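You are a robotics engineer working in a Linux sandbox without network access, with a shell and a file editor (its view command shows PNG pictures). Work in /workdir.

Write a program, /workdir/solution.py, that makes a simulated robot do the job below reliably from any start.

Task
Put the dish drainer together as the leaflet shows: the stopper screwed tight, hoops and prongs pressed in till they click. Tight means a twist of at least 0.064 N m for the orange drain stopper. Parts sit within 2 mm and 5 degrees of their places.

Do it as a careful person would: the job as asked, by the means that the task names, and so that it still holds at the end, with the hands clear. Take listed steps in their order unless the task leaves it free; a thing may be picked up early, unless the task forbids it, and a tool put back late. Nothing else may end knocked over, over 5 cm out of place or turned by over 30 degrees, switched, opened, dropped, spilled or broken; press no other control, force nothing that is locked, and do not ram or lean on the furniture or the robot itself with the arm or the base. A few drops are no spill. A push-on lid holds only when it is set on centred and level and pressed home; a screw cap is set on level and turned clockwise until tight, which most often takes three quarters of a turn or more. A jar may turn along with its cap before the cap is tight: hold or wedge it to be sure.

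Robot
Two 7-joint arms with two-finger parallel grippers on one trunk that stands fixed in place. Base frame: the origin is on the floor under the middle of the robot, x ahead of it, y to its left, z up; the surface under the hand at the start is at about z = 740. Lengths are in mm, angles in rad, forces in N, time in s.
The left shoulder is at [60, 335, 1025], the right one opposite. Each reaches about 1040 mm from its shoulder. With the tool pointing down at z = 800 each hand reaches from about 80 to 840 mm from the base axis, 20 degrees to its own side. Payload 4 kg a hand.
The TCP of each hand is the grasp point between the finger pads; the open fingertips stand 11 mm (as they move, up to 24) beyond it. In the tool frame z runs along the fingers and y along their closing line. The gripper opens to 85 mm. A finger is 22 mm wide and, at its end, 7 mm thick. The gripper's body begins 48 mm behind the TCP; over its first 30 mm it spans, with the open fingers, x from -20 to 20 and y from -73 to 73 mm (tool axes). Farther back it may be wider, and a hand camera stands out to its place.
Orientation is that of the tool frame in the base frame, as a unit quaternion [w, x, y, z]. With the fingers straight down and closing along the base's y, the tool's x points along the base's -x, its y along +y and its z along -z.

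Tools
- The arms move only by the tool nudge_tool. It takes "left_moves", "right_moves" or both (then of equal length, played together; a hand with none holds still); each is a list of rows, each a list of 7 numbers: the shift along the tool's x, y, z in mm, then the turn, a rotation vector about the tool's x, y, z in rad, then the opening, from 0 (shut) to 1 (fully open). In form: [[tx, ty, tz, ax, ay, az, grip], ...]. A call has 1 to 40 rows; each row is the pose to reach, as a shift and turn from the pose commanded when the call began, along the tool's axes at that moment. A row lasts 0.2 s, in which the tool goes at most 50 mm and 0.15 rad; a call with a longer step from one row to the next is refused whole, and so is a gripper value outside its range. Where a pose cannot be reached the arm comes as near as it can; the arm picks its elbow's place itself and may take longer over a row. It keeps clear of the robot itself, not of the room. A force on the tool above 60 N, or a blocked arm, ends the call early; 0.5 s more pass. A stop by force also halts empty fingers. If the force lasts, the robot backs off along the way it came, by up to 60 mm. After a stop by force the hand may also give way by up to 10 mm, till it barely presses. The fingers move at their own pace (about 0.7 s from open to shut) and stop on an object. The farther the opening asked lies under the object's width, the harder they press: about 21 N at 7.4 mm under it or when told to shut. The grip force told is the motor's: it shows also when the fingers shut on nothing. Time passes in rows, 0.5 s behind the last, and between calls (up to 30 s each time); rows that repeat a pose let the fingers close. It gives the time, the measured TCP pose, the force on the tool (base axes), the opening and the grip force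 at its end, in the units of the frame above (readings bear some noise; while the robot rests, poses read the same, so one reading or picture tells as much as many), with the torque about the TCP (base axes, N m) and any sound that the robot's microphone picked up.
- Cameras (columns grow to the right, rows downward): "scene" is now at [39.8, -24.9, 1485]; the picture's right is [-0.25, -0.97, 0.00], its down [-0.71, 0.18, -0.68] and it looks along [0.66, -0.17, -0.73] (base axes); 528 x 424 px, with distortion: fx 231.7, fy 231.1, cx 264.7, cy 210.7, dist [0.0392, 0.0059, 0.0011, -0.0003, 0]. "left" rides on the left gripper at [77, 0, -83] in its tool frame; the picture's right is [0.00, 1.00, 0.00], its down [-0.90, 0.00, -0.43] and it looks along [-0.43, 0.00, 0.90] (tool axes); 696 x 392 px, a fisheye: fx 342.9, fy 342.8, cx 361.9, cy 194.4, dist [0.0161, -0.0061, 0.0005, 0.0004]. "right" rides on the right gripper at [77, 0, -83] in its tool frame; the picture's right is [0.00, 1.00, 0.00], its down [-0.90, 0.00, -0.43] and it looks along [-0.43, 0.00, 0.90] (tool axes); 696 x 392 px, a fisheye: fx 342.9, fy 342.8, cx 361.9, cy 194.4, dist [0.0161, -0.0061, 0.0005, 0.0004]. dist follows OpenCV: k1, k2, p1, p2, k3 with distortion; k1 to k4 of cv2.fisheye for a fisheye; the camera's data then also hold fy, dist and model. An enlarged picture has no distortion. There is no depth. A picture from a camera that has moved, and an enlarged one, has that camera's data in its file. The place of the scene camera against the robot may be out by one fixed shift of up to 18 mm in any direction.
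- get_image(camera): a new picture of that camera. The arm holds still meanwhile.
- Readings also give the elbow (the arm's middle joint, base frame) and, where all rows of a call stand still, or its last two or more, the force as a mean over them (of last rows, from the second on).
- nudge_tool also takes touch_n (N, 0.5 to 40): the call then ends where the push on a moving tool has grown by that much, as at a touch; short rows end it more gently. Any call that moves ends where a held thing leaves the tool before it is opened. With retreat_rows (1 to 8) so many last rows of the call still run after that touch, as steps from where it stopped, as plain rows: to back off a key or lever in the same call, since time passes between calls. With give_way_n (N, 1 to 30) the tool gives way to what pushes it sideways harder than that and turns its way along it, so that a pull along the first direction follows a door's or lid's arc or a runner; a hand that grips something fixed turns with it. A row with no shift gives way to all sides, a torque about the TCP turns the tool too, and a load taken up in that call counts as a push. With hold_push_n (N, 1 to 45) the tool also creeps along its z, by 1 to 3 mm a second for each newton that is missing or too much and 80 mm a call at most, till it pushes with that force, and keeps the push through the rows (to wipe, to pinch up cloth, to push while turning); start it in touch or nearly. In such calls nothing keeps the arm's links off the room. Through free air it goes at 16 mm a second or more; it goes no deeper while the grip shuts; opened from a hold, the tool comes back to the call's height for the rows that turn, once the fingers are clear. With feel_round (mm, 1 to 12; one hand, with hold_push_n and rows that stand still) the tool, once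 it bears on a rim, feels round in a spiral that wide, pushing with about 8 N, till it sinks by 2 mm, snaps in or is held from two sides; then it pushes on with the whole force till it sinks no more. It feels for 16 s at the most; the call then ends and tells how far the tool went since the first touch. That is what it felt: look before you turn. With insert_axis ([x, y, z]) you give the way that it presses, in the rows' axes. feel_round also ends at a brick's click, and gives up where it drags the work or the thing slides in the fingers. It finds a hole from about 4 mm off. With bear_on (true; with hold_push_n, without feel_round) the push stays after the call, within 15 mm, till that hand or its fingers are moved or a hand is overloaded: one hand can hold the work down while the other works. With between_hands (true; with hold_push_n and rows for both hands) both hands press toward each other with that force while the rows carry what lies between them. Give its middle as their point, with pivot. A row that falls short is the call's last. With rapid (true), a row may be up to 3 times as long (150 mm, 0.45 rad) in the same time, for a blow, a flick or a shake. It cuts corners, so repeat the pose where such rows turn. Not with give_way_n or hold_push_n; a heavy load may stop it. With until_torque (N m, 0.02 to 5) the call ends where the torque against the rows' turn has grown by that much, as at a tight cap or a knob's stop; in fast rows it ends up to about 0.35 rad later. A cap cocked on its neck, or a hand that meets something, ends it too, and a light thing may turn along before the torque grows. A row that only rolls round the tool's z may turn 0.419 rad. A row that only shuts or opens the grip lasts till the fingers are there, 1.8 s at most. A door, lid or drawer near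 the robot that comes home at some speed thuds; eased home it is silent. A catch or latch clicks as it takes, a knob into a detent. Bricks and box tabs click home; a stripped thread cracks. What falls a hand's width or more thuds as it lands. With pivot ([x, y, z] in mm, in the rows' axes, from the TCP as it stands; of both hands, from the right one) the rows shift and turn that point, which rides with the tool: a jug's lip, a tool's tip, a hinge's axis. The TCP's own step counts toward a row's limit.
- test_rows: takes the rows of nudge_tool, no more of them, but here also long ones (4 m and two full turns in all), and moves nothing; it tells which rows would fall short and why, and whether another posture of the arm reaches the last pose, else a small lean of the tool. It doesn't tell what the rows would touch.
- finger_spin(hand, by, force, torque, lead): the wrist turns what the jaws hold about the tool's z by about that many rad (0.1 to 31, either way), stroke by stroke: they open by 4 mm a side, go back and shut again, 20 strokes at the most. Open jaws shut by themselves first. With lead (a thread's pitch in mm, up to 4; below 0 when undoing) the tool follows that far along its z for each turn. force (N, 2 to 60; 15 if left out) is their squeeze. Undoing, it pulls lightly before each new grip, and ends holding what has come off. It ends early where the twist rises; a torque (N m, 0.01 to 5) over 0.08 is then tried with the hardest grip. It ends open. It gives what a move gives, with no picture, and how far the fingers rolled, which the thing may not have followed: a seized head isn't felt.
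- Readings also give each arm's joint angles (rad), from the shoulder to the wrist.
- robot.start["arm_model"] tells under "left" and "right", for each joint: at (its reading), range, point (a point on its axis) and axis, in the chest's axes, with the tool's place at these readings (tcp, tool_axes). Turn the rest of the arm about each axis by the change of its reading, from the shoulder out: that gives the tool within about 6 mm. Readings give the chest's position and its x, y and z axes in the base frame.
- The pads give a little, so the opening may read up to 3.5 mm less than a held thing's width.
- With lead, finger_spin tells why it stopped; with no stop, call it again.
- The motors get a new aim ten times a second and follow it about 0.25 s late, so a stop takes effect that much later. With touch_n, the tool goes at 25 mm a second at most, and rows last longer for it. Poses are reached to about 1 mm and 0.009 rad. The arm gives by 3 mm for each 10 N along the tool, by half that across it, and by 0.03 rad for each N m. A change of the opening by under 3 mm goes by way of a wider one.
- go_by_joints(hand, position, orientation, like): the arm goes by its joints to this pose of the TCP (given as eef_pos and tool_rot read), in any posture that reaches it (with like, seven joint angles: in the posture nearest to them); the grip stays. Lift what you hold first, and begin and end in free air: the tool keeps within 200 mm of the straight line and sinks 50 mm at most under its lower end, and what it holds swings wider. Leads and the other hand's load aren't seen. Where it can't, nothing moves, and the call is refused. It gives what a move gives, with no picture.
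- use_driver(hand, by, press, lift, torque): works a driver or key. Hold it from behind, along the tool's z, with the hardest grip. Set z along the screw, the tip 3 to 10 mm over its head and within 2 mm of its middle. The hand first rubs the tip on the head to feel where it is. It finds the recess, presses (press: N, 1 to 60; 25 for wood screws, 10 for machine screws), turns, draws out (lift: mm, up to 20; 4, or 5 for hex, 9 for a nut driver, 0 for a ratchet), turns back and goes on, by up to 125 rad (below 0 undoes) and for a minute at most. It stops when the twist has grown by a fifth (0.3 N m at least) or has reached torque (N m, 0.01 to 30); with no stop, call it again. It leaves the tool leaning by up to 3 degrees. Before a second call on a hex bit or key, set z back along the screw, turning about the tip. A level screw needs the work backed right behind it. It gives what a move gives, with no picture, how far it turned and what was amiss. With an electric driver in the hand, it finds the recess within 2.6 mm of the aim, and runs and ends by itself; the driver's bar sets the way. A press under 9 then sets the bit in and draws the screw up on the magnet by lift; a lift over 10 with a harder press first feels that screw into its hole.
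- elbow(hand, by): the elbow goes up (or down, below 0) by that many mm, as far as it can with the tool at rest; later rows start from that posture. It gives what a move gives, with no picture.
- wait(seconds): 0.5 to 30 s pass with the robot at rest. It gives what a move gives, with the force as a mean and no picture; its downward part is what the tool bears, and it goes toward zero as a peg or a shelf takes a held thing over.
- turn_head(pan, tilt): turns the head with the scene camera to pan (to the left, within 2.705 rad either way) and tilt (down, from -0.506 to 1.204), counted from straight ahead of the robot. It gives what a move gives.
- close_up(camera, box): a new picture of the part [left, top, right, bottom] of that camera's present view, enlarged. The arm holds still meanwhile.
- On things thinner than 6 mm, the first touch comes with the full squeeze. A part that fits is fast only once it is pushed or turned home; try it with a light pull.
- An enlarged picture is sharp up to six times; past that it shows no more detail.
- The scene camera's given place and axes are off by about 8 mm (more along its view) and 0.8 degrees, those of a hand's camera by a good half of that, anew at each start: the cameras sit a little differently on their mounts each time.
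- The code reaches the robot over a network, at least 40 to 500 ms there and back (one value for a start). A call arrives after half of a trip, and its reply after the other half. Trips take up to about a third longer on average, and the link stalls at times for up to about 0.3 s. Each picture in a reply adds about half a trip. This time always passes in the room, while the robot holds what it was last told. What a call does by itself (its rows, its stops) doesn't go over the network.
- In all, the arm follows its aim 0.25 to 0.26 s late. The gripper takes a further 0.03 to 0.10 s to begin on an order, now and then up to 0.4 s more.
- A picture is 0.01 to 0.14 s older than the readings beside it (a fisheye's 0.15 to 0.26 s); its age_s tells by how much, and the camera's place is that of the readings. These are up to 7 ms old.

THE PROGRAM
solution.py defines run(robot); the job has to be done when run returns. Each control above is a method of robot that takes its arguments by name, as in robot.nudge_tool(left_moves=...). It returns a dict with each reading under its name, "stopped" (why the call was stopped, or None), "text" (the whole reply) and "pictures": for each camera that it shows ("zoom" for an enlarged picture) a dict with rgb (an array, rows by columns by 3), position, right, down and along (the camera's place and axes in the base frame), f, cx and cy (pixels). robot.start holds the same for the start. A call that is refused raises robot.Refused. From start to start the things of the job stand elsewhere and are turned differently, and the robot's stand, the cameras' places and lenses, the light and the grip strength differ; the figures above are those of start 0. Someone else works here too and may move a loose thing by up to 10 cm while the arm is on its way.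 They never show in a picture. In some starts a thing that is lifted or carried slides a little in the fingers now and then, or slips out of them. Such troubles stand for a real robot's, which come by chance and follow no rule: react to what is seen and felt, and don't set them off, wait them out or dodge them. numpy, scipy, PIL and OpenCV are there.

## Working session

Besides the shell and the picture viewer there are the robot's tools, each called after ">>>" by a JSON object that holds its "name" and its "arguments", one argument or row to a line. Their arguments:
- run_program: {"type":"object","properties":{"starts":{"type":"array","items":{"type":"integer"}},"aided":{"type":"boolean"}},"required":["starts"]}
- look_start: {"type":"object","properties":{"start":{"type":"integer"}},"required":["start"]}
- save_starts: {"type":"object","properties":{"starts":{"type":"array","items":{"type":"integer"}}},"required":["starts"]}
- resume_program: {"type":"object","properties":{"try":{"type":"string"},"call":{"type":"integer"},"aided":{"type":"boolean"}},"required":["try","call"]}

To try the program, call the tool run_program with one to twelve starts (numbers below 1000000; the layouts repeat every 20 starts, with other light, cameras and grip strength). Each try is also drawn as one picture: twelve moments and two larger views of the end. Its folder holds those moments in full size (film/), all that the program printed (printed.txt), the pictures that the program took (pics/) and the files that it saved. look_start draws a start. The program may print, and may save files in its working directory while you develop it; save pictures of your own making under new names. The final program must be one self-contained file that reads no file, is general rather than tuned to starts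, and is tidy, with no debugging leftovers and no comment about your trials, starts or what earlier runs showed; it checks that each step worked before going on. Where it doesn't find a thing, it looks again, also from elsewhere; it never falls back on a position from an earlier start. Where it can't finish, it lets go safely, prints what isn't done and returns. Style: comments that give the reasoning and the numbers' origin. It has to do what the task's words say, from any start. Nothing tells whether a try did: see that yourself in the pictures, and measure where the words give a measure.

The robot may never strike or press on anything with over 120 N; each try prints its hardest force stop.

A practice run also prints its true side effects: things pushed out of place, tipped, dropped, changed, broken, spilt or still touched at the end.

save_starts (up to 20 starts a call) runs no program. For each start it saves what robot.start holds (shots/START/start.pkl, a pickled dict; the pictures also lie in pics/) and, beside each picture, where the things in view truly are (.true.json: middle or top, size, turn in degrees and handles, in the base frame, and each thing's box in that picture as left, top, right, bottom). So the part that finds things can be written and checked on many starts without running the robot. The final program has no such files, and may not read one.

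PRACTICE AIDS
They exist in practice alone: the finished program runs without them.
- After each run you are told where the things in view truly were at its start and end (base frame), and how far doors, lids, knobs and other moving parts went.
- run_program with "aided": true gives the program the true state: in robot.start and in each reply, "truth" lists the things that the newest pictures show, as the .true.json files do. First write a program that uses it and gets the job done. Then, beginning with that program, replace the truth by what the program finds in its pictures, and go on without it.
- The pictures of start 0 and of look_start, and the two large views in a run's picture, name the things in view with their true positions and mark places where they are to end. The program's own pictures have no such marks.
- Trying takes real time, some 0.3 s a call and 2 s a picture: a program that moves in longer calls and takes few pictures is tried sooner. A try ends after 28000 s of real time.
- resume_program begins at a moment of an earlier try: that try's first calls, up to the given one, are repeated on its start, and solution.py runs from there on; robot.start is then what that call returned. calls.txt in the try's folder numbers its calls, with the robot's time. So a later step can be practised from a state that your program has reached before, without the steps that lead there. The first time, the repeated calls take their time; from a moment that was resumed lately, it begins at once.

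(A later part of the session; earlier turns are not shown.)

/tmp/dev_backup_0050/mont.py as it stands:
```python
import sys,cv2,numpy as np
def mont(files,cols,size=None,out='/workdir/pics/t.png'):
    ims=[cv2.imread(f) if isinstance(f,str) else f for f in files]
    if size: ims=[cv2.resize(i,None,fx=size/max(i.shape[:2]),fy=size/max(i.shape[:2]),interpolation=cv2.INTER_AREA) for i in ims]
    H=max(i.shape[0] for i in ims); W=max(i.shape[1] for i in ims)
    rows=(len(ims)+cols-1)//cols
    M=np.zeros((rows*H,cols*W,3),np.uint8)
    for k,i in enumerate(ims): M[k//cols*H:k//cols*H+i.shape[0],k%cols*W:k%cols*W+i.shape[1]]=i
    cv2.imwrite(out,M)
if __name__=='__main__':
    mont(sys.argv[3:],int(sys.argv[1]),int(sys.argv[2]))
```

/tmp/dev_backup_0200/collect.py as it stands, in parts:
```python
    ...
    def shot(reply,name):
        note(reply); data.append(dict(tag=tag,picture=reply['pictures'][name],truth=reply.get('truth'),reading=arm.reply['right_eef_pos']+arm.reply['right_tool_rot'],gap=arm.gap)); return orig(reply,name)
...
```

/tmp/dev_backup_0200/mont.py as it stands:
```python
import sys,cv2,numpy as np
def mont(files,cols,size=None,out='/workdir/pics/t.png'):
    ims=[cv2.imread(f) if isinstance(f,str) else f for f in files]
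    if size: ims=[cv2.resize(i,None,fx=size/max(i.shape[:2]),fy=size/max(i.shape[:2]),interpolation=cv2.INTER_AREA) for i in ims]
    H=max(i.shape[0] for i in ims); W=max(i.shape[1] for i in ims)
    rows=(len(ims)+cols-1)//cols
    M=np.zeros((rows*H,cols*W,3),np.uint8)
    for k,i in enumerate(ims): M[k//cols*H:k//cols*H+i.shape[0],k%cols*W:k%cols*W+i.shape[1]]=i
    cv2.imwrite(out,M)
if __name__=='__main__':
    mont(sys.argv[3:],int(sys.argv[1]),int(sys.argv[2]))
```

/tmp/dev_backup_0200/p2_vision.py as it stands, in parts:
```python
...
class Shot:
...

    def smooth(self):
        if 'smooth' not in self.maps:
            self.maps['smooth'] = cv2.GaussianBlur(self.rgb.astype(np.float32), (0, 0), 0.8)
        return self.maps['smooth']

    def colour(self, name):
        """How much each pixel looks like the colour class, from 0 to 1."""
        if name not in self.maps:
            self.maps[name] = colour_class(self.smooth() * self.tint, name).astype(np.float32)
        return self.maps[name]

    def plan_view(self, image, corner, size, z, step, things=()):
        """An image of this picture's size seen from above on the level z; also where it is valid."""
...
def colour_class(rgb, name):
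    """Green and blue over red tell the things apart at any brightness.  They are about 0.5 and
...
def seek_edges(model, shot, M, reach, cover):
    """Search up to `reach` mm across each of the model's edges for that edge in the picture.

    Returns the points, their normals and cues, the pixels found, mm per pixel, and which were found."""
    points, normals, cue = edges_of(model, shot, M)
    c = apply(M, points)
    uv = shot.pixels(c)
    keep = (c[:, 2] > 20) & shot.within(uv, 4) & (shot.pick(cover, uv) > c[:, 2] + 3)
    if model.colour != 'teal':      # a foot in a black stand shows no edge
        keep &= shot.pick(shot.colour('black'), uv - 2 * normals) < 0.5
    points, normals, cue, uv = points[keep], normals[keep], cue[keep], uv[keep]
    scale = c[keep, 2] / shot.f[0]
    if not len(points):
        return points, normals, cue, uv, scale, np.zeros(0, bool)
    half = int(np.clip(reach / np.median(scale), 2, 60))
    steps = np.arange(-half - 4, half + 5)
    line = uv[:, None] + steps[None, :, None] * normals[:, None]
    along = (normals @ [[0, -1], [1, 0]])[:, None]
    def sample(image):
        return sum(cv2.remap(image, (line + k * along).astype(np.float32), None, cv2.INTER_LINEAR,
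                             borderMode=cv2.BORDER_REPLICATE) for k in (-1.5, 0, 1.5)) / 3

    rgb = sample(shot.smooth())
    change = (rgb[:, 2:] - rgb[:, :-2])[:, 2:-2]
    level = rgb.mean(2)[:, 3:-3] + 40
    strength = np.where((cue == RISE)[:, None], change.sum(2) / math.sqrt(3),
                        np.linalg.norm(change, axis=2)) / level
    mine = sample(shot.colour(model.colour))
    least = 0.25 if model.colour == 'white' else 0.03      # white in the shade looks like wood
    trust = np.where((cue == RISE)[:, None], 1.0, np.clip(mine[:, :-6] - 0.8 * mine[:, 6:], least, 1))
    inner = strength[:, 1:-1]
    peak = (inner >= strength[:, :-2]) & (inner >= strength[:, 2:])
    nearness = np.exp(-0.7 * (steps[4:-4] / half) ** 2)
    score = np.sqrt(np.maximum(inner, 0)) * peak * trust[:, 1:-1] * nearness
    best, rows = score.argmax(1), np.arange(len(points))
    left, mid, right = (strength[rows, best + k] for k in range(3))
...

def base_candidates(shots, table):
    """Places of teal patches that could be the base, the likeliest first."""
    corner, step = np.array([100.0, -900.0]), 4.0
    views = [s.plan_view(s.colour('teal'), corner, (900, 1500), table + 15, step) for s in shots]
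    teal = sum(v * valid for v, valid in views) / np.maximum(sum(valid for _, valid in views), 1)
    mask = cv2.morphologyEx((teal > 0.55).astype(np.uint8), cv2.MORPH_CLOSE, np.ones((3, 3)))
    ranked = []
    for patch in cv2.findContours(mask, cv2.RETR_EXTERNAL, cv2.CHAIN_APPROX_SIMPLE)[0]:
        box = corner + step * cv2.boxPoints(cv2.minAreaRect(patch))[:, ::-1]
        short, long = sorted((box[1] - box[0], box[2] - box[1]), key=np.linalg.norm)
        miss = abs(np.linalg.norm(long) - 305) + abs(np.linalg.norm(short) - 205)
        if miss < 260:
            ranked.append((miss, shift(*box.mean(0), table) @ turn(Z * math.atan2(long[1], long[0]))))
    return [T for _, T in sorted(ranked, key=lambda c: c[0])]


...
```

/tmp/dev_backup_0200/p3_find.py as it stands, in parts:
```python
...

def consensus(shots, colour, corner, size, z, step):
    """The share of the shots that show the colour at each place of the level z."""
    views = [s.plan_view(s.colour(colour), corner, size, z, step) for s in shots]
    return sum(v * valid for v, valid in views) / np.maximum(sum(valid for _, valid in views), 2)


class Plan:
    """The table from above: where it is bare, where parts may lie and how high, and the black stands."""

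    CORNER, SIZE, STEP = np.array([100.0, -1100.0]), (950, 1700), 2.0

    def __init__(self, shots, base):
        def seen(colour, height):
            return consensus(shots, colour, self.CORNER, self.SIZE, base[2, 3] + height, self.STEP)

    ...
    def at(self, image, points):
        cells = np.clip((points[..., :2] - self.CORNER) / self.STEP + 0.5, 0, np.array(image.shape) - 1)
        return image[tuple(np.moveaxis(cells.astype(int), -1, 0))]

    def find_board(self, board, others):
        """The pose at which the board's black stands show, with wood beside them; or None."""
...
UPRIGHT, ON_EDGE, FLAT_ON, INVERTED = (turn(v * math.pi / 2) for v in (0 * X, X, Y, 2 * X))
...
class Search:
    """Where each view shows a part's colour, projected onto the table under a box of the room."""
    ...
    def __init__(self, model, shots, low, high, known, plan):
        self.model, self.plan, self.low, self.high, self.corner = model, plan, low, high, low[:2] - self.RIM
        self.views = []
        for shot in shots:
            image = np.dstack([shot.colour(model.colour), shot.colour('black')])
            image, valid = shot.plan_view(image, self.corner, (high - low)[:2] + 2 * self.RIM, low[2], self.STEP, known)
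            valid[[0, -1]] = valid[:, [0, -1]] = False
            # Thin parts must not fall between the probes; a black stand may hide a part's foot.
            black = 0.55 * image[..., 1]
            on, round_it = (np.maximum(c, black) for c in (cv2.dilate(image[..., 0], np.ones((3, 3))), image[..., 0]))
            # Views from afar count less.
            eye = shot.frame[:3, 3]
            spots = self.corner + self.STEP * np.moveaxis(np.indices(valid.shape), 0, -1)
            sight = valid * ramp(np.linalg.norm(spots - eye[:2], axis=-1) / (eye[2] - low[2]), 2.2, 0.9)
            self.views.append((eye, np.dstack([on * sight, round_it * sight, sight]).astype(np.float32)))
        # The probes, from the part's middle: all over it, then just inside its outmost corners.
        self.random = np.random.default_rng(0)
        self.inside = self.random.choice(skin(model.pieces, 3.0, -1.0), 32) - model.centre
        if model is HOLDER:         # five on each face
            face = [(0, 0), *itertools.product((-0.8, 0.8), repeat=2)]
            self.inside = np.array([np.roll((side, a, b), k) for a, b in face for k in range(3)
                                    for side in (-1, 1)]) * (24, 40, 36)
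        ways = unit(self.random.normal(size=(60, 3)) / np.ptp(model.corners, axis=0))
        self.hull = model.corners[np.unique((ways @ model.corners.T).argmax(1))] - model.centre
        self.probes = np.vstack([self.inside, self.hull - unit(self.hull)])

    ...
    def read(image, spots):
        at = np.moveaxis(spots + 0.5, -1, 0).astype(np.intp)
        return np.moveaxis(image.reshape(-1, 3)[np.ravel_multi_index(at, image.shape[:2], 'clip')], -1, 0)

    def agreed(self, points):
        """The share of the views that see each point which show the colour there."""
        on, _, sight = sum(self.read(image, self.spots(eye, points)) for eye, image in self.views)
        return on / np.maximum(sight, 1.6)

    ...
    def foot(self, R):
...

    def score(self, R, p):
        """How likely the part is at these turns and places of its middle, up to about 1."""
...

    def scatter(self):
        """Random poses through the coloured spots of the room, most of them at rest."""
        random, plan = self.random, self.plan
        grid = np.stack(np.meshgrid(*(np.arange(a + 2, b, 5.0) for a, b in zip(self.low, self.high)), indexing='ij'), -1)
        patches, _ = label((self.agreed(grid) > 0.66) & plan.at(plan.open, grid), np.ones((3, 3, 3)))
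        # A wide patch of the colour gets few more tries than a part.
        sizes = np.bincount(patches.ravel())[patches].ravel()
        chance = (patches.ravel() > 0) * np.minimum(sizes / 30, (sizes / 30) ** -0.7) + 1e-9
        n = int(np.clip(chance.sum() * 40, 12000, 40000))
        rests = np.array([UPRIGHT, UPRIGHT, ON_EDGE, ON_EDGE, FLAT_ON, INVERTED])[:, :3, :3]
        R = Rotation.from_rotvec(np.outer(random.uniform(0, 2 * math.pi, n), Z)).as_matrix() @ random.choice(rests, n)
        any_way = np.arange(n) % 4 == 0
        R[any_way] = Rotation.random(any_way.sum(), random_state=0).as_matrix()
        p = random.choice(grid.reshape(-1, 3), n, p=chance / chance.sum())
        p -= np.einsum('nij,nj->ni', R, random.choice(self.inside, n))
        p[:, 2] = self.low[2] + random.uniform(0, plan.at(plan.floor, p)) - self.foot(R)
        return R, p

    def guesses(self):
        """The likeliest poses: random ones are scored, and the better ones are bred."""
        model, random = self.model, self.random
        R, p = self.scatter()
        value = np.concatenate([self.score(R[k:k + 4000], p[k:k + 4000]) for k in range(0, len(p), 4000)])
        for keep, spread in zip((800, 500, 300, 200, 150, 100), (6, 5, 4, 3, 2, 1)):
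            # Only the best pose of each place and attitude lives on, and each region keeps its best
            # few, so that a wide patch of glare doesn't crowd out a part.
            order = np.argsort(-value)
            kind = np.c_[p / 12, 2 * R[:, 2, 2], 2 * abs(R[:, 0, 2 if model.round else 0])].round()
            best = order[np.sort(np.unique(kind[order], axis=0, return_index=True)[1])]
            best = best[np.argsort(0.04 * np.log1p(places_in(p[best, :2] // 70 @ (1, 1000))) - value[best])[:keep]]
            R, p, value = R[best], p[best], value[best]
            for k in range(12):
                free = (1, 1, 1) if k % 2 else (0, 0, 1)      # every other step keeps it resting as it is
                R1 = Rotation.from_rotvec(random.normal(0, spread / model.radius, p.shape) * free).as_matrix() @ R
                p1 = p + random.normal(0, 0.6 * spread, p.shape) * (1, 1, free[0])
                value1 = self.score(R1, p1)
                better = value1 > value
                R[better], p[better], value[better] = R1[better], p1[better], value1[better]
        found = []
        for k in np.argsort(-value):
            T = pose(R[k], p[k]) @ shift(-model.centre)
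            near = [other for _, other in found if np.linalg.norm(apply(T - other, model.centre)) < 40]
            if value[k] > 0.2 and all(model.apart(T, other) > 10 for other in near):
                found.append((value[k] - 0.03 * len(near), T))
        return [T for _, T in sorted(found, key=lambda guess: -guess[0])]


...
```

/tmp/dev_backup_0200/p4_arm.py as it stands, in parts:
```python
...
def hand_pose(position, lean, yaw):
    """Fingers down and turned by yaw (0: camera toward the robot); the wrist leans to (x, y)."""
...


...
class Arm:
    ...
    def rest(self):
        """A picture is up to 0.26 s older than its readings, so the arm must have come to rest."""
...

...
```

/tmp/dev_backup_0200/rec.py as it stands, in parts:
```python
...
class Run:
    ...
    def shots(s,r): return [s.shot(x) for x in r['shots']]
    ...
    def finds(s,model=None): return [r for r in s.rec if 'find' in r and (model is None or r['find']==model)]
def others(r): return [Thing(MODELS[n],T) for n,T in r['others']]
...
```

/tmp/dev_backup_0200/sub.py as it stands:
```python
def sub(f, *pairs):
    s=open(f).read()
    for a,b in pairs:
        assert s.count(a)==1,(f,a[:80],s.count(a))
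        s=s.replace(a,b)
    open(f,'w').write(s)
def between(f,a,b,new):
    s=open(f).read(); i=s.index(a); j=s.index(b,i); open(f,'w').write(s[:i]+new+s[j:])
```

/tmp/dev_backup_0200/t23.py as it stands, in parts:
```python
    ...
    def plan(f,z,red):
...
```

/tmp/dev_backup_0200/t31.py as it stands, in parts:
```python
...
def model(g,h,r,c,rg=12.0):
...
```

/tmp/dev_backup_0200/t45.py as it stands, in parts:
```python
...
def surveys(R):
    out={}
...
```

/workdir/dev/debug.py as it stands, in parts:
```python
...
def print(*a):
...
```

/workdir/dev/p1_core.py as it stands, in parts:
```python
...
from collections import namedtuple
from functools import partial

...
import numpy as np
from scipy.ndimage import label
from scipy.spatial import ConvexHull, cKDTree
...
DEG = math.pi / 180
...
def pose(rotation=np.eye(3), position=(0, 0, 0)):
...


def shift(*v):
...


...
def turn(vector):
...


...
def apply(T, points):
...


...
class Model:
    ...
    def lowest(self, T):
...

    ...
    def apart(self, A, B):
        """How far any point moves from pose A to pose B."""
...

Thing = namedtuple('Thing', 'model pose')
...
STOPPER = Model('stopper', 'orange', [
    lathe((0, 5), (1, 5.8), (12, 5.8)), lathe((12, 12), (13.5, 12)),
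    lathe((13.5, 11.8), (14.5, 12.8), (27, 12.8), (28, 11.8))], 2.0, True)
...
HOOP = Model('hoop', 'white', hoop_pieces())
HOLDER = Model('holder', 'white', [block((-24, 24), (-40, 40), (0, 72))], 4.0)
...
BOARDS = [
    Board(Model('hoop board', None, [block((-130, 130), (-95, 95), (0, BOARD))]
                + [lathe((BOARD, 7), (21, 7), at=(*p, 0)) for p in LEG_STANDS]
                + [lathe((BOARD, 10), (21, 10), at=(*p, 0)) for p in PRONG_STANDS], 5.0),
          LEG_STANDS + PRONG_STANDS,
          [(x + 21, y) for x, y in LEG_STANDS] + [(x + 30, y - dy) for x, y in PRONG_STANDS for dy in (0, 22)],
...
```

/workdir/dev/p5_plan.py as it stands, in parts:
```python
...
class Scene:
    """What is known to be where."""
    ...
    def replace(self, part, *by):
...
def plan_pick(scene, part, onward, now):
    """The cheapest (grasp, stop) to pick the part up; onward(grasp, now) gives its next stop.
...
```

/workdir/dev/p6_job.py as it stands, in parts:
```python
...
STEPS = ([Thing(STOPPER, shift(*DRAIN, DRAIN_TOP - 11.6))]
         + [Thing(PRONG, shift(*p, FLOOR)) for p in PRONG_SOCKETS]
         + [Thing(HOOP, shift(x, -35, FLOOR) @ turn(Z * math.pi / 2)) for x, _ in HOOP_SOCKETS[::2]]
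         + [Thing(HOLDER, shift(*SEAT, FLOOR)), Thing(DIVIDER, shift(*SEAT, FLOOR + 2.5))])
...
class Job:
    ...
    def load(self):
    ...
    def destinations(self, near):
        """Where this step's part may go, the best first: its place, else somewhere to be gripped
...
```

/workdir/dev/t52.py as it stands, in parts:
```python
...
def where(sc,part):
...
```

View /workdir/pics/t.png

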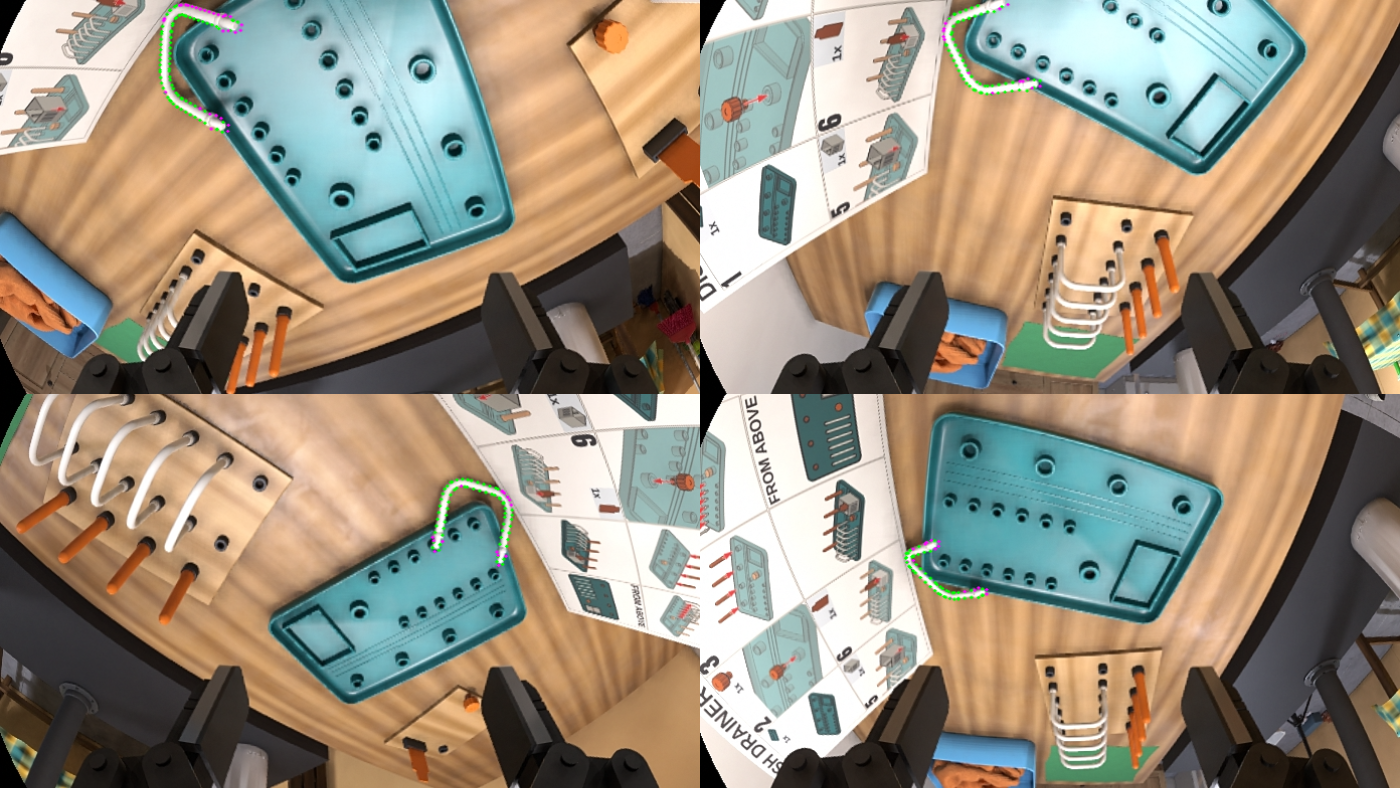

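```bash
cd /workdir/dev; export OMP_NUM_THREADS=1 OPENBLAS_NUM_THREADS=1; python3 - <<'E'
from sub import *
sub('p3_find.py',("""        patches, _ = label((self.agreed(grid) > 0.66) & plan.at(plan.open, grid), np.ones((3, 3, 3)))
        # A wide patch of the colour gets few more tries than a part.
""","""        coloured, cube = self.agreed(grid) > 0.66, np.ones((3, 3, 3))
        # A wide patch of the colour gets few more tries than a part; a wire that touches it counts apart.
        bulk = binary_dilation(binary_erosion(coloured, cube, 2, border_value=1), cube, 3)
        coloured &= plan.at(plan.open, grid)
        thin, count = label(coloured & ~bulk, cube)
        patches = np.where(coloured & bulk, count + label(coloured & bulk, cube)[0], thin)
"""))
sub('p1_core.py',("from scipy.ndimage import label","from scipy.ndimage import binary_dilation, binary_erosion, label"))
E
python3 t62.py | grep -v "seen in" | sed 's/np.float64//g'
```

```text
150 share 0.79 value 0.62 match 0.62 agreed [0.63 0.93 0.99 1.   1.   1.   1.   1.  ] open 1.0 [85, 103, 112, 89]
   [((0.49), 286), ((0.45), 207), ((0.45), 107), ((0.43), 120), ((0.43), 164), ((0.42), 201), ((0.44), 143), ((0.43), 139), ((0.4), 249), ((0.41), 115), ((0.42), 137), ((0.39), 268), ((0.39), 325), ((0.4), 252)]
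254 share 0.79 value 0.57 match 0.57 agreed [0.79 0.98 1.   1.   1.   1.   1.   1.  ] open 1.0 [239, 191, 225, 216]
   [((0.79), 288), ((0.54), 351), ((0.46), 117), ((0.46), 204), ((0.44), 245), ((0.43), 278), ((0.46), 116), ((0.42), 162), ((0.44), 250), ((0.42), 230), ((0.38), 180), ((0.41), 323), ((0.44), 127), ((0.41), 245)]
411 share 0.83 value 0.64 match 0.65 agreed [0.84 0.94 0.97 0.99 1.   1.   1.   1.  ] open 1.0 [366, 317, 408, 314]
   [((0.59), 133), ((0.52), 188), ((0.45), 128), ((0.47), 192), ((0.4), 247), ((0.4), 164), ((0.45), 134), ((0.38), 145), ((0.38), 269), ((0.41), 201), ((0.43), 181), ((0.37), 77), ((0.39), 197), ((0.42), 191)]
```

```bash
cd /workdir/dev; export OMP_NUM_THREADS=1 OPENBLAS_NUM_THREADS=1; cat > t63.py <<'E'
from rec import *
R=Run('020_start70')
T=[r for r in R.finds('hoop') if r['shots'][-1][0]==667][0]['found'][0]
call=150
r=[r for r in R.finds('hoop') if r['anywhere'] and r['shots'][-1][0]==call][0]
i=[k for k,x in enumerate(R.rec) if x is r][0]
base=[x['base'] for x in R.rec[i:] if 'base' in x][0]
S=R.shots(r); P=Plan(S,base); se=Search(HOOP,S,r['low'],r['high'],others(r),P)
grid = np.stack(np.meshgrid(*(np.arange(a + 2, b, 5.0) for a, b in zip(se.low, se.high)), indexing='ij'), -1)
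col=(se.agreed(grid)>0.66); op=P.at(P.open,grid)
Rr,p=se.scatter(); c=apply(T,HOOP.centre)
near=np.linalg.norm(p-c,axis=1)<20; print(len(p),near.sum(),(col&op).sum())
im=np.zeros(col.shape[:2]+(3,),np.uint8); im[...,1]=np.clip((col&op).sum(2)*20+60*(col&op).any(2),0,255); im[...,0]=80*op[...,0]
h=np.histogram2d(p[:,0],p[:,1],[np.r_[grid[:,0,0,0],9999],np.r_[grid[0,:,0,1],9999]])[0]
im2=np.dstack([np.clip(h*25,0,255)]*3).astype(np.uint8)
cv2.imwrite('/workdir/pics/t.png',cv2.resize(np.vstack([im,im2]),None,fx=4,fy=4,interpolation=cv2.INTER_NEAREST))
v=se.score(Rr[near],p[near]); print(np.sort(v)[-10:]); v=se.score(Rr[:8000],p[:8000]); print(np.percentile(v,[50,90,97,99,100]))
E
python3 t63.py
```

```text
40000 79 23403
[0.00567889 0.00695427 0.00706702 0.00721182 0.01002984 0.01044151
 0.01870575 0.0229093  0.03029458 0.04518538]
[-0.15        0.          0.01374509  0.06456686  0.26429319]
```

View /workdir/pics/t.png

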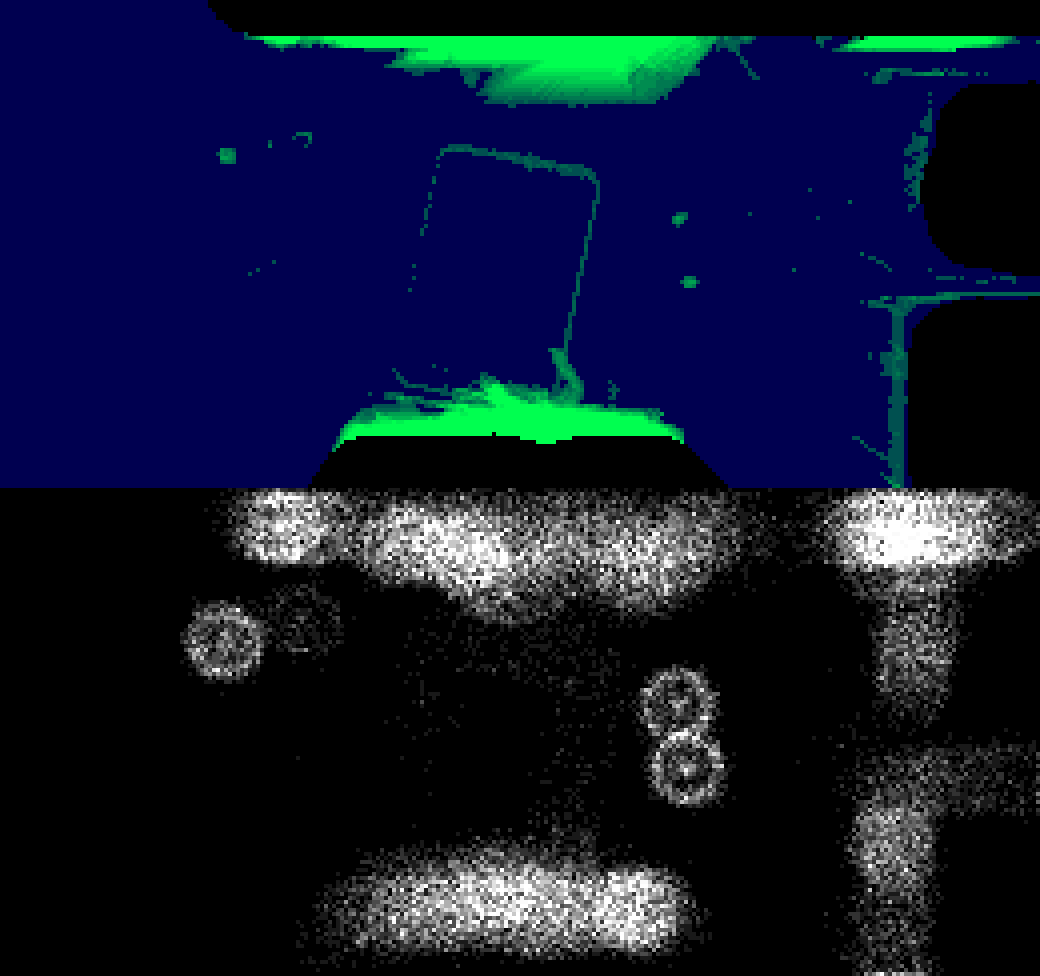

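```bash
cd /workdir/dev; export OMP_NUM_THREADS=1 OPENBLAS_NUM_THREADS=1; cp p3_find.py /tmp/p3_before.py; python3 - <<'E'
from sub import *
between('p3_find.py','    def scatter(self):','    def guesses(self):','''    def scatter(self):
        """Random poses through the coloured spots of the room, most of them at rest."""
        random, plan = self.random, self.plan
        grid = np.stack(np.meshgrid(*(np.arange(a + 2, b, 5.0) for a, b in zip(self.low, self.high)), indexing='ij'), -1)
        # A spot counts as far as it stands out from what is round it, so a wide patch counts little.
        agreed = np.stack([self.agreed(layer) for layer in grid])
        width = 3 * np.ptp(self.model.corners, axis=0).min() / 5 + 2
        contrast = (agreed - uniform_filter(agreed, width, mode='nearest')).clip(0) * plan.at(plan.open, grid)
        chance = ((agreed > 0.66) * contrast ** 3).ravel().astype(float) + 1e-12
        rests = np.array([UPRIGHT, UPRIGHT, ON_EDGE, ON_EDGE, FLAT_ON, INVERTED])[:, :3, :3]
        n = 20000
        for _ in range(12):
            R = Rotation.from_rotvec(np.outer(random.uniform(0, 2 * math.pi, n), Z)).as_matrix() @ random.choice(rests, n)
            leaning = random.normal(0, 1, (n, 3)) * random.choice((0, 0, 0.25, 1.5), (n, 1))
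            R = Rotation.from_rotvec(leaning).as_matrix() @ R
            p = random.choice(grid.reshape(-1, 3), n, p=chance / chance.sum())
            p -= np.einsum('nij,nj->ni', R, random.choice(self.inside, n))
            p[:, 2] = self.low[2] + random.uniform(0, plan.at(plan.floor, p)) - self.foot(R)
            cells = (self.inside @ R.transpose(0, 2, 1) + (p - self.low)[:, None]) / 5
            met = contrast.ravel()[np.ravel_multi_index(cells.astype(np.intp).T, contrast.shape, 'clip')].mean(0)
            best = np.argsort(-met)[:n // 20]
            yield R[best], p[best], self.score(R[best], p[best])

''')
sub('p3_find.py',("""        R, p = self.scatter()
        value = np.concatenate([self.score(R[k:k + 4000], p[k:k + 4000]) for k in range(0, len(p), 4000)])
""","""        R, p, value = map(np.concatenate, zip(*self.scatter()))
"""))
sub('p3_find.py',("uniform_filter(agreed, width,","uniform_filter(agreed, int(width) | 1,"))
sub('p1_core.py',("from scipy.ndimage import binary_dilation, binary_erosion, label","from scipy.ndimage import uniform_filter"))
E
time python3 t62.py | grep -v "seen in" | sed 's/np.float64//g'; ls -d ../runs/01[3-9]* ../runs/02* | wc -l
```

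```text
150 share 0.79 value 0.62 match 0.62 agreed [0.63 0.93 0.99 1.   1.   1.   1.   1.  ] open 1.0 [85, 103, 112, 89]
   [((0.52), 208), ((0.51), 288), ((0.43), 11), ((0.43), 13), ((0.41), 203), ((0.36), 325), ((0.31), 116), ((0.37), 269), ((0.31), 206), ((0.35), 320), ((0.31), 243), ((0.29), 178), ((0.26), 142), ((0.29), 248)]
254 share 0.79 value 0.57 match 0.57 agreed [0.79 0.98 1.   1.   1.   1.   1.   1.  ] open 1.0 [239, 191, 225, 216]
   [((0.88), 288), ((0.63), 8), ((0.53), 197), ((0.49), 285), ((0.5), 303), ((0.49), 200), ((0.49), 285), ((0.42), 14), ((0.35), 88), ((0.42), 354), ((0.39), 217), ((0.3), 247), ((0.4), 388), ((0.27), 130)]
411 share 0.83 value 0.64 match 0.65 agreed [0.84 0.94 0.97 0.99 1.   1.   1.   1.  ] open 1.0 [366, 317, 408, 314]
   [((0.68), 4), ((0.63), 128), ((0.55), 131), ((0.51), 82), ((0.51), 134), ((0.49), 132), ((0.37), 186), ((0.46), 80), ((0.31), 324), ((0.3), 131), ((0.29), 214), ((0.45), 96), ((0.28), 138), ((0.26), 19)]
68
real	0m32.118s
user	0m31.342s
sys	0m0.722s
```

```bash
cd /workdir/dev; export OMP_NUM_THREADS=1 OPENBLAS_NUM_THREADS=1; python3 - <<'E'
from sub import *
sub('p3_find.py',("zip((800, 500, 300, 200, 150, 100), (6, 5, 4, 3, 2, 1))","zip((500, 300, 150, 100, 70, 50), (6, 5, 4, 3, 2, 1))"),("for k in range(12):\n                free","for k in range(8000 // keep):\n                free"))
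E
time python3 t62.py | grep -v "seen in" | sed 's/np.float64//g'; python3 - <<'E'
import sys; sys.argv=['x']
from t45 import *
n=0;L=[]
for d in sorted(glob.glob('/workdir/runs/0[12][03-9]_*')):
    d=os.path.basename(d)
    if not os.path.exists(f'/workdir/runs/{d}/rec.pkl'): continue
    try: s=list(surveys(Run(d)))
    except Exception as e: print(d,e); continue
    L.append((d,s))
print(' '.join(f'{d[:3]}_{d[9:]}:{len(s)}' for d,s in L))
pickle.dump(L,open('/tmp/surveys.pkl','wb'))
E
```

```text
150 share 0.79 value 0.62 match 0.62 agreed [0.63 0.93 0.99 1.   1.   1.   1.   1.  ] open 1.0 [85, 103, 112, 89]
   [((0.73), 4), ((0.52), 205), ((0.5), 285), ((0.45), 202), ((0.42), 214), ((0.42), 16), ((0.35), 122), ((0.38), 243), ((0.37), 170), ((0.35), 247), ((0.41), 269), ((0.32), 247), ((0.3), 134), ((0.32), 198)]
254 share 0.79 value 0.57 match 0.57 agreed [0.79 0.98 1.   1.   1.   1.   1.   1.  ] open 1.0 [239, 191, 225, 216]
   [((0.89), 287), ((0.71), 4), ((0.58), 200), ((0.55), 202), ((0.52), 285), ((0.55), 286), ((0.53), 298), ((0.43), 204), ((0.46), 199), ((0.47), 312), ((0.41), 315), ((0.36), 202), ((0.33), 101), ((0.44), 389)]
411 share 0.83 value 0.64 match 0.65 agreed [0.84 0.94 0.97 0.99 1.   1.   1.   1.  ] open 1.0 [366, 317, 408, 314]
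   [((0.71), 3), ((0.66), 131), ((0.54), 85), ((0.51), 131), ((0.5), 81), ((0.39), 325), ((0.49), 132), ((0.37), 112), ((0.38), 272), ((0.37), 17), ((0.49), 80), ((0.36), 115), ((0.48), 180), ((0.3), 219)]
013_20:1 013_21:1 013_22:1 013_23:1 013_24:1 013_25:1 013_26:1 013_27:1 013_28:1 013_29:1 014_30:1 014_31:1 014_32:1 014_33:1 014_34:1 014_35:1 014_36:1 014_37:1 014_38:1 014_39:1 015_40:5 015_41:10 015_42:10 015_43:10 015_45:9 015_48:10 015_52:2 015_58:3 015_59:1 016_60:12 016_61:3 017_62:5 017_63:10 017_64:1 017_65:1 017_68:1 017_72:1 017_78:2 017_80:1 018_66:8 018_67:8 018_69:7 018_70:6 018_71:8 018_73:1 018_74:1 018_75:1 019_200:1 019_202:1 019_206:1 019_207:16 019_209:1 019_210:2 019_211:1 019_216:1 020_66:5 020_67:3 020_69:7 020_70:6 020_81:3 020_82:3 020_83:3 020_85:6 020_87:2 020_88:2
real	0m43.749s
user	0m42.799s
sys	0m0.904s
```

```bash
cd /workdir/dev; export OMP_NUM_THREADS=1 OPENBLAS_NUM_THREADS=1; python3 - <<'E'
from sub import *
sub('p1_core.py',("from functools import partial","from functools import lru_cache, partial"))
sub('p2_vision.py',
("""    def smooth(self):
        if 'smooth' not in self.maps:
            self.maps['smooth'] = cv2.GaussianBlur(self.rgb.astype(np.float32), (0, 0), 0.8)
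        return self.maps['smooth']
""","""    @lru_cache(maxsize=8)
    def smooth(self):
        return cv2.GaussianBlur(self.rgb.astype(np.float32), (0, 0), 0.8)
"""),
("from 0 to 1.\"\"\"\n        if name","from 0 to 255.\"\"\"\n        if name"),
("colour_class(self.smooth() * self.tint, name).astype(np.float32)","(255 * colour_class(self.smooth() * self.tint, name)).astype(np.uint8)"),
("uv - 2 * normals) < 0.5","uv - 2 * normals) < 128"),
("borderMode=cv2.BORDER_REPLICATE) for k in (-1.5, 0, 1.5)) / 3","borderMode=cv2.BORDER_REPLICATE) / 3 for k in (-1.5, 0, 1.5))"),
("mine = sample(shot.colour(model.colour))","mine = sample(shot.colour(model.colour)) / 255"),
("""    views = [s.plan_view(s.colour('teal'), corner, (900, 1500), table + 15, step) for s in shots]
    teal = sum(v * valid for v, valid in views) / np.maximum(sum(valid for _, valid in views), 1)
""","""    teal = consensus(shots, 'teal', corner, (900, 1500), table + 15, step, 1)
"""),
("""def base_candidates(shots, table):""",'''def consensus(shots, colour, corner, size, z, step, least=2):
    """The share of the shots that show the colour at each place of the level z."""
    views = [s.plan_view(s.colour(colour), corner, size, z, step) for s in shots]
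    return sum(v / 255 * valid for v, valid in views) / np.maximum(sum(valid for _, valid in views), least)


def base_candidates(shots, table):'''))
between('p3_find.py','def consensus(','class Plan:','')
sub('p3_find.py',
("""            black = 0.55 * image[..., 1]
            on, round_it = (np.maximum(c, black) for c in (cv2.dilate(image[..., 0], np.ones((3, 3))), image[..., 0]))
""","""            colour, black = image[..., 0], 0.55 * image[..., 1]
            on, round_it = np.maximum(cv2.dilate(colour, np.ones((3, 3))), black), np.maximum(colour, black)
"""),
("np.dstack([on * sight, round_it * sight, sight]).astype(np.float32)","np.dstack([on * sight, round_it * sight, 255 * sight]).astype(np.uint8)"),
("image.shape[:2], 'clip')], -1, 0)","image.shape[:2], 'clip')], -1, 0) / 255"))
E
python3 t64.py 150; python3 t64.py 411 | tail -1
```

```text
np cv 43 peak 42 0.1s
scipy 78 peak 78 0.2s
models 100 peak 107 0.5s
shots 19 116 peak 115 0.7s
plan 202 peak 236 3.9s
board 202 peak 236 4.4s
holder 245 peak 319 14.3s
prong 252 peak 329 22.0s
hoop 252 peak 335 31.7s
hoop 307 peak 385 47.1s
```

```bash
cd /workdir/dev; export OMP_NUM_THREADS=1 OPENBLAS_NUM_THREADS=1; python3 - <<'E'
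from sub import *
sub('p3_find.py',("        n = 20000\n        for _ in range(12):","        n = 8000\n        for _ in range(30):"))
import pickle
L=pickle.load(open('/tmp/surveys.pkl','rb')); A=[]
for d,s in L:
    if d[:3] in('013','014'): A.append(d)
    elif len(s)>1:
        k=s[1:4] if d[:3] in ('018','020','017') or '207' in d else s[1:2]
        A.append(d+':'+':'.join(map(str,k)))
open('/tmp/args','w').write(' '.join(A)); print(sum(max(a.count(':'),1) for a in A))
E
mkdir -p /tmp/reg && cp p[0-9]_*.py /tmp/reg/; nohup python3 t45.py $(cat /tmp/args) > /tmp/reg_new.txt 2>&1 &
sleep 5
cd /workdir; grep "== drag\|== lay\|== put\|== hand\|PRINT\|plan \|DROP" runs/020_start69/log.txt | cut -c1-200 | sed 's/  */ /g' | head -30; grep -h "fit \(hoop\|prong\|divider\|holder\|stopper\) pics \[[0-9]*\] " runs/019_*/log.txt runs/017_start{64,65,68,72,80}/log.txt | sed 's/^\[[^]]*\]//' | awk '{print $2,$6}' | sort -k1,1 -k2,2n | awk '{a[$1]=a[$1]" "$2; n[$1]++} END{for(k in a) print k,n[k],substr(a[k],1,100)}'
```

```text
78
[ 87 132.8] plan holder [316.2, -536.8, 777.3] tilt 0.0 yaw 88.1 to_place 0.0s grasp [0.0, 0.0, 65.9] tilt 0 cost 0.00 pick 0.13 gap 64
[ 142 246.1] plan divider [417.2, -572.0, 794.4] tilt 0.0 yaw -89.3 to_place 0.0s grasp [0.0, 0.0, 97.0] tilt 0 cost 0.00 pick 0.00 gap 18.4
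[ 152 272.9] DROP divider
[ 154 276.0] PRINT Looking again: the divider has left the fingers.
[ 229 414.1] plan divider [665.3, -454.3, 742.4] tilt 90.0 yaw -14.9 to_place 0.2s None
[ 229 414.1] plan divider [665.3, -454.3, 742.4] tilt 90.0 yaw -14.9 vice_stop 0.2s grasp [0.0, 22.8, 52.0] tilt 90 cost 2.70 pick 0.83 gap 57.6
[ 241 439.0] PRINT Looking again: the fingers did not close on the divider.
[ 322 585.1] == drag divider
[ 322 585.1] plan drag divider [688.4, -460.6, 742.2] tilt 90.2 yaw -14.7 1.8s ('[683.8, -460.0, 769.0] tilt 10.9 yaw 26.5', [24.0, -14.0, 0.0])
[ 341 638.5] plan divider [707.3, -473.4, 741.9] tilt 90.4 yaw -8.7 to_place 0.2s None
[ 341 638.5] plan divider [707.3, -473.4, 741.9] tilt 90.4 yaw -8.7 vice_stop 0.2s grasp [0.0, 22.8, 52.0] tilt 90 cost 2.70 pick 0.84 gap 57.6
[ 351 659.2] PRINT Looking again: the fingers did not close on the divider.
[ 473 866.7] == drag divider
[ 473 866.7] plan drag divider [707.6, -473.2, 742.4] tilt 90.0 yaw -8.9 2.0s ('[715.0, -466.6, 768.7] tilt 7.8 yaw -146.1', [14.0, -24.0, 0.0])
[ 488 909.8] plan divider [718.4, -493.8, 742.1] tilt 90.2 yaw -179.8 to_place 0.2s None
[ 488 909.8] plan divider [718.4, -493.8, 742.1] tilt 90.2 yaw -179.8 vice_stop 0.2s grasp [0.0, 22.8, 52.0] tilt 90 cost 2.70 pick 0.82 gap 57.6
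[ 498 936.5] PRINT Looking again: the fingers met something over the divider.
[ 618 1135.3] == drag divider
[ 618 1135.3] plan drag divider [718.2, -493.5, 742.5] tilt 89.9 yaw 0.3 2.3s ('[722.5, -486.3, 769.1] tilt 10.6 yaw -149.6', [8.0, 13.0, 0.0])
[ 633 1175.0] plan divider [723.7, -485.2, 742.0] tilt 90.1 yaw 2.8 to_place 0.2s None
[ 633 1175.0] plan divider [723.7, -485.2, 742.0] tilt 90.1 yaw 2.8 vice_stop 0.2s grasp [0.0, 22.8, 52.0] tilt 90 cost 2.70 pick 0.83 gap 57.6
[ 641 1197.1] PRINT Looking again: a move was stopped: stopped in row 2 (right hand): the force on the tool changed by as much as was asked; the commanded pose now lies on the row's line, as far along
[ 761 1402.1] == drag divider
[ 761 1402.1] plan drag divider [723.6, -485.0, 742.6] tilt 90.0 yaw -177.3 2.0s ('[727.0, -476.7, 768.5] tilt 7.7 yaw 146.6', [-15.0, 0.0, 0.0])
[ 776 1443.4] plan divider [710.6, -484.9, 742.5] tilt 90.0 yaw 2.9 to_place 0.2s None
[ 776 1443.4] plan divider [710.6, -484.9, 742.5] tilt 90.0 yaw 2.9 vice_stop 0.2s grasp [0.0, 22.8, 52.0] tilt 90 cost 2.70 pick 0.84 gap 57.6
[ 788 1467.9] PRINT Looking again: the fingers did not close on the divider.
[ 907 1669.0] == drag divider
[ 907 1669.0] plan drag divider [701.8, -485.6, 742.1] tilt 90.1 yaw -178.9 1.9s ('[704.4, -481.8, 769.3] tilt 14.9 yaw 17.2', [-24.0, -14.0, 0.0])
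[ 926 1719.1] plan divider [680.1, -499.1, 742.2] tilt 90.1 yaw 1.3 to_place 0.2s None
divider 12  0.97 0.97 0.98 0.98 0.98 0.99 1.00 1.00 1.00 1.00 1.00 1.00
stopper 34  0.40 0.44 0.84 0.84 0.96 0.98 0.98 0.98 0.99 0.99 0.99 0.99 1.00 1.00 1.00 1.00 1.00 1.00 1.00 1.00
prong 52  0.96 0.99 0.99 0.99 0.99 0.99 0.99 0.99 0.99 0.99 0.99 0.99 0.99 0.99 0.99 0.99 0.99 0.99 0.99 1.00
hoop 87  0.69 0.71 0.81 0.82 0.83 0.84 0.87 0.90 0.90 0.90 0.90 0.90 0.90 0.91 0.91 0.91 0.91 0.91 0.92 0.92
holder 14  0.96 0.96 0.97 0.97 0.98 0.98 0.98 0.98 0.98 0.98 0.99 0.99 1.00 1.00
```

```bash
cd /workdir/dev; export OMP_NUM_THREADS=1 OPENBLAS_NUM_THREADS=1; cat > t65.py <<'E'
from rec import *
R=Run('020_start87')
r=[r for r in R.finds() if len(r['shots'])>6][-1]
base=[x['base'] for x in R.rec if 'base' in x][-1]
S=R.shots(r); sc=Scene(); sc.base=base; sc.plan=Plan(S,base)
for b in BOARDS:
    T=sc.plan.find_board(b,sc.obstacles); sc.obstacles.append(Thing(b.model,T))
sc.loose=[t for t in others(r) if t.model is not STOPPER]
T=R.finds('stopper')[-1]['found'][0]; print('top',T[:3,2].round(2),T[:3,3].round())
job=Job.__new__(Job); job.scene=sc
now=hand_pose((500,-300,900),(0,0),math.pi)
for model,k in ((STOPPER,0),(HOLDER,11)):
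  sc.fitted=STEPS[:k]
  for yaw in range(0,360,45):
    U=turn(Z*yaw*DEG)@FLAT_ON@shift(-model.centre); U=shift(590,-400,sc.table-model.lowest(U))@U
    part=Thing(model,U); keep=list(sc.loose); sc.loose=[p for p in keep if p.model is not model]+[part]; out=[]
    for step in range(4):
        for j,on in enumerate(job.destinations(part)):
            p=plan_pick(sc,part,on,now)
            if p: break
        if not p: out.append('none'); break
        if j==0: out.append('place'); break
        st=on(p[0],p[1].pose@p[0].tool); out.append((j,st.pose[:3,2].round(1).tolist(),st.pose[:2,3].round().tolist()))
        new=Thing(model,st.pose); sc.replace(part,new); part=new
    sc.loose=keep
    print(model.name,U[:3,2].round(1),out,flush=True)
E
python3 t65.py
```

```text
top [-0.01 -1.    0.  ] [ 595. -353.  752.]
stopper [1. 0. 0.] ['place']
stopper [0.7 0.7 0. ] ['place']
stopper [0. 1. 0.] ['place']
stopper [-0.7  0.7  0. ] ['place']
stopper [-1.  0.  0.] [(2, [-1.0, 0.0, 0.0], [550.0, -618.0]), 'place']
stopper [-0.7 -0.7  0. ] [(2, [-0.9, -0.5, 0.0], [548.0, -611.0]), 'place']
stopper [-0. -1.  0.] [(2, [-0.0, -1.0, 0.0], [536.0, -604.0]), 'place']
stopper [ 0.7 -0.7  0. ] [(2, [0.5, -0.9, 0.0], [529.0, -606.0]), 'place']
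holder [1. 0. 0.] [(2, [1.0, -0.0, 0.0], [560.0, -624.0]), (2, [1.0, -0.0, 0.0], [428.0, -648.0]), 'place']
holder [0.7 0.7 0. ] [(2, [1.0, -0.0, 0.0], [560.0, -624.0]), (2, [1.0, -0.0, 0.0], [428.0, -648.0]), 'place']
holder [0. 1. 0.] [(2, [1.0, -0.0, 0.0], [560.0, -624.0]), (2, [1.0, -0.0, 0.0], [428.0, -648.0]), 'place']
holder [-0.7  0.7  0. ] [(2, [-1.0, 0.0, 0.0], [632.0, -624.0]), 'place']
holder [-1.  0.  0.] [(2, [-1.0, 0.0, 0.0], [632.0, -624.0]), 'place']
holder [-0.7 -0.7  0. ] [(2, [-1.0, 0.0, 0.0], [632.0, -624.0]), 'place']
holder [-0. -1.  0.] [(2, [-1.0, 0.0, 0.0], [632.0, -624.0]), 'place']
holder [ 0.7 -0.7  0. ] [(2, [1.0, -0.0, 0.0], [560.0, -624.0]), (2, [1.0, -0.0, 0.0], [428.0, -648.0]), 'place']
```

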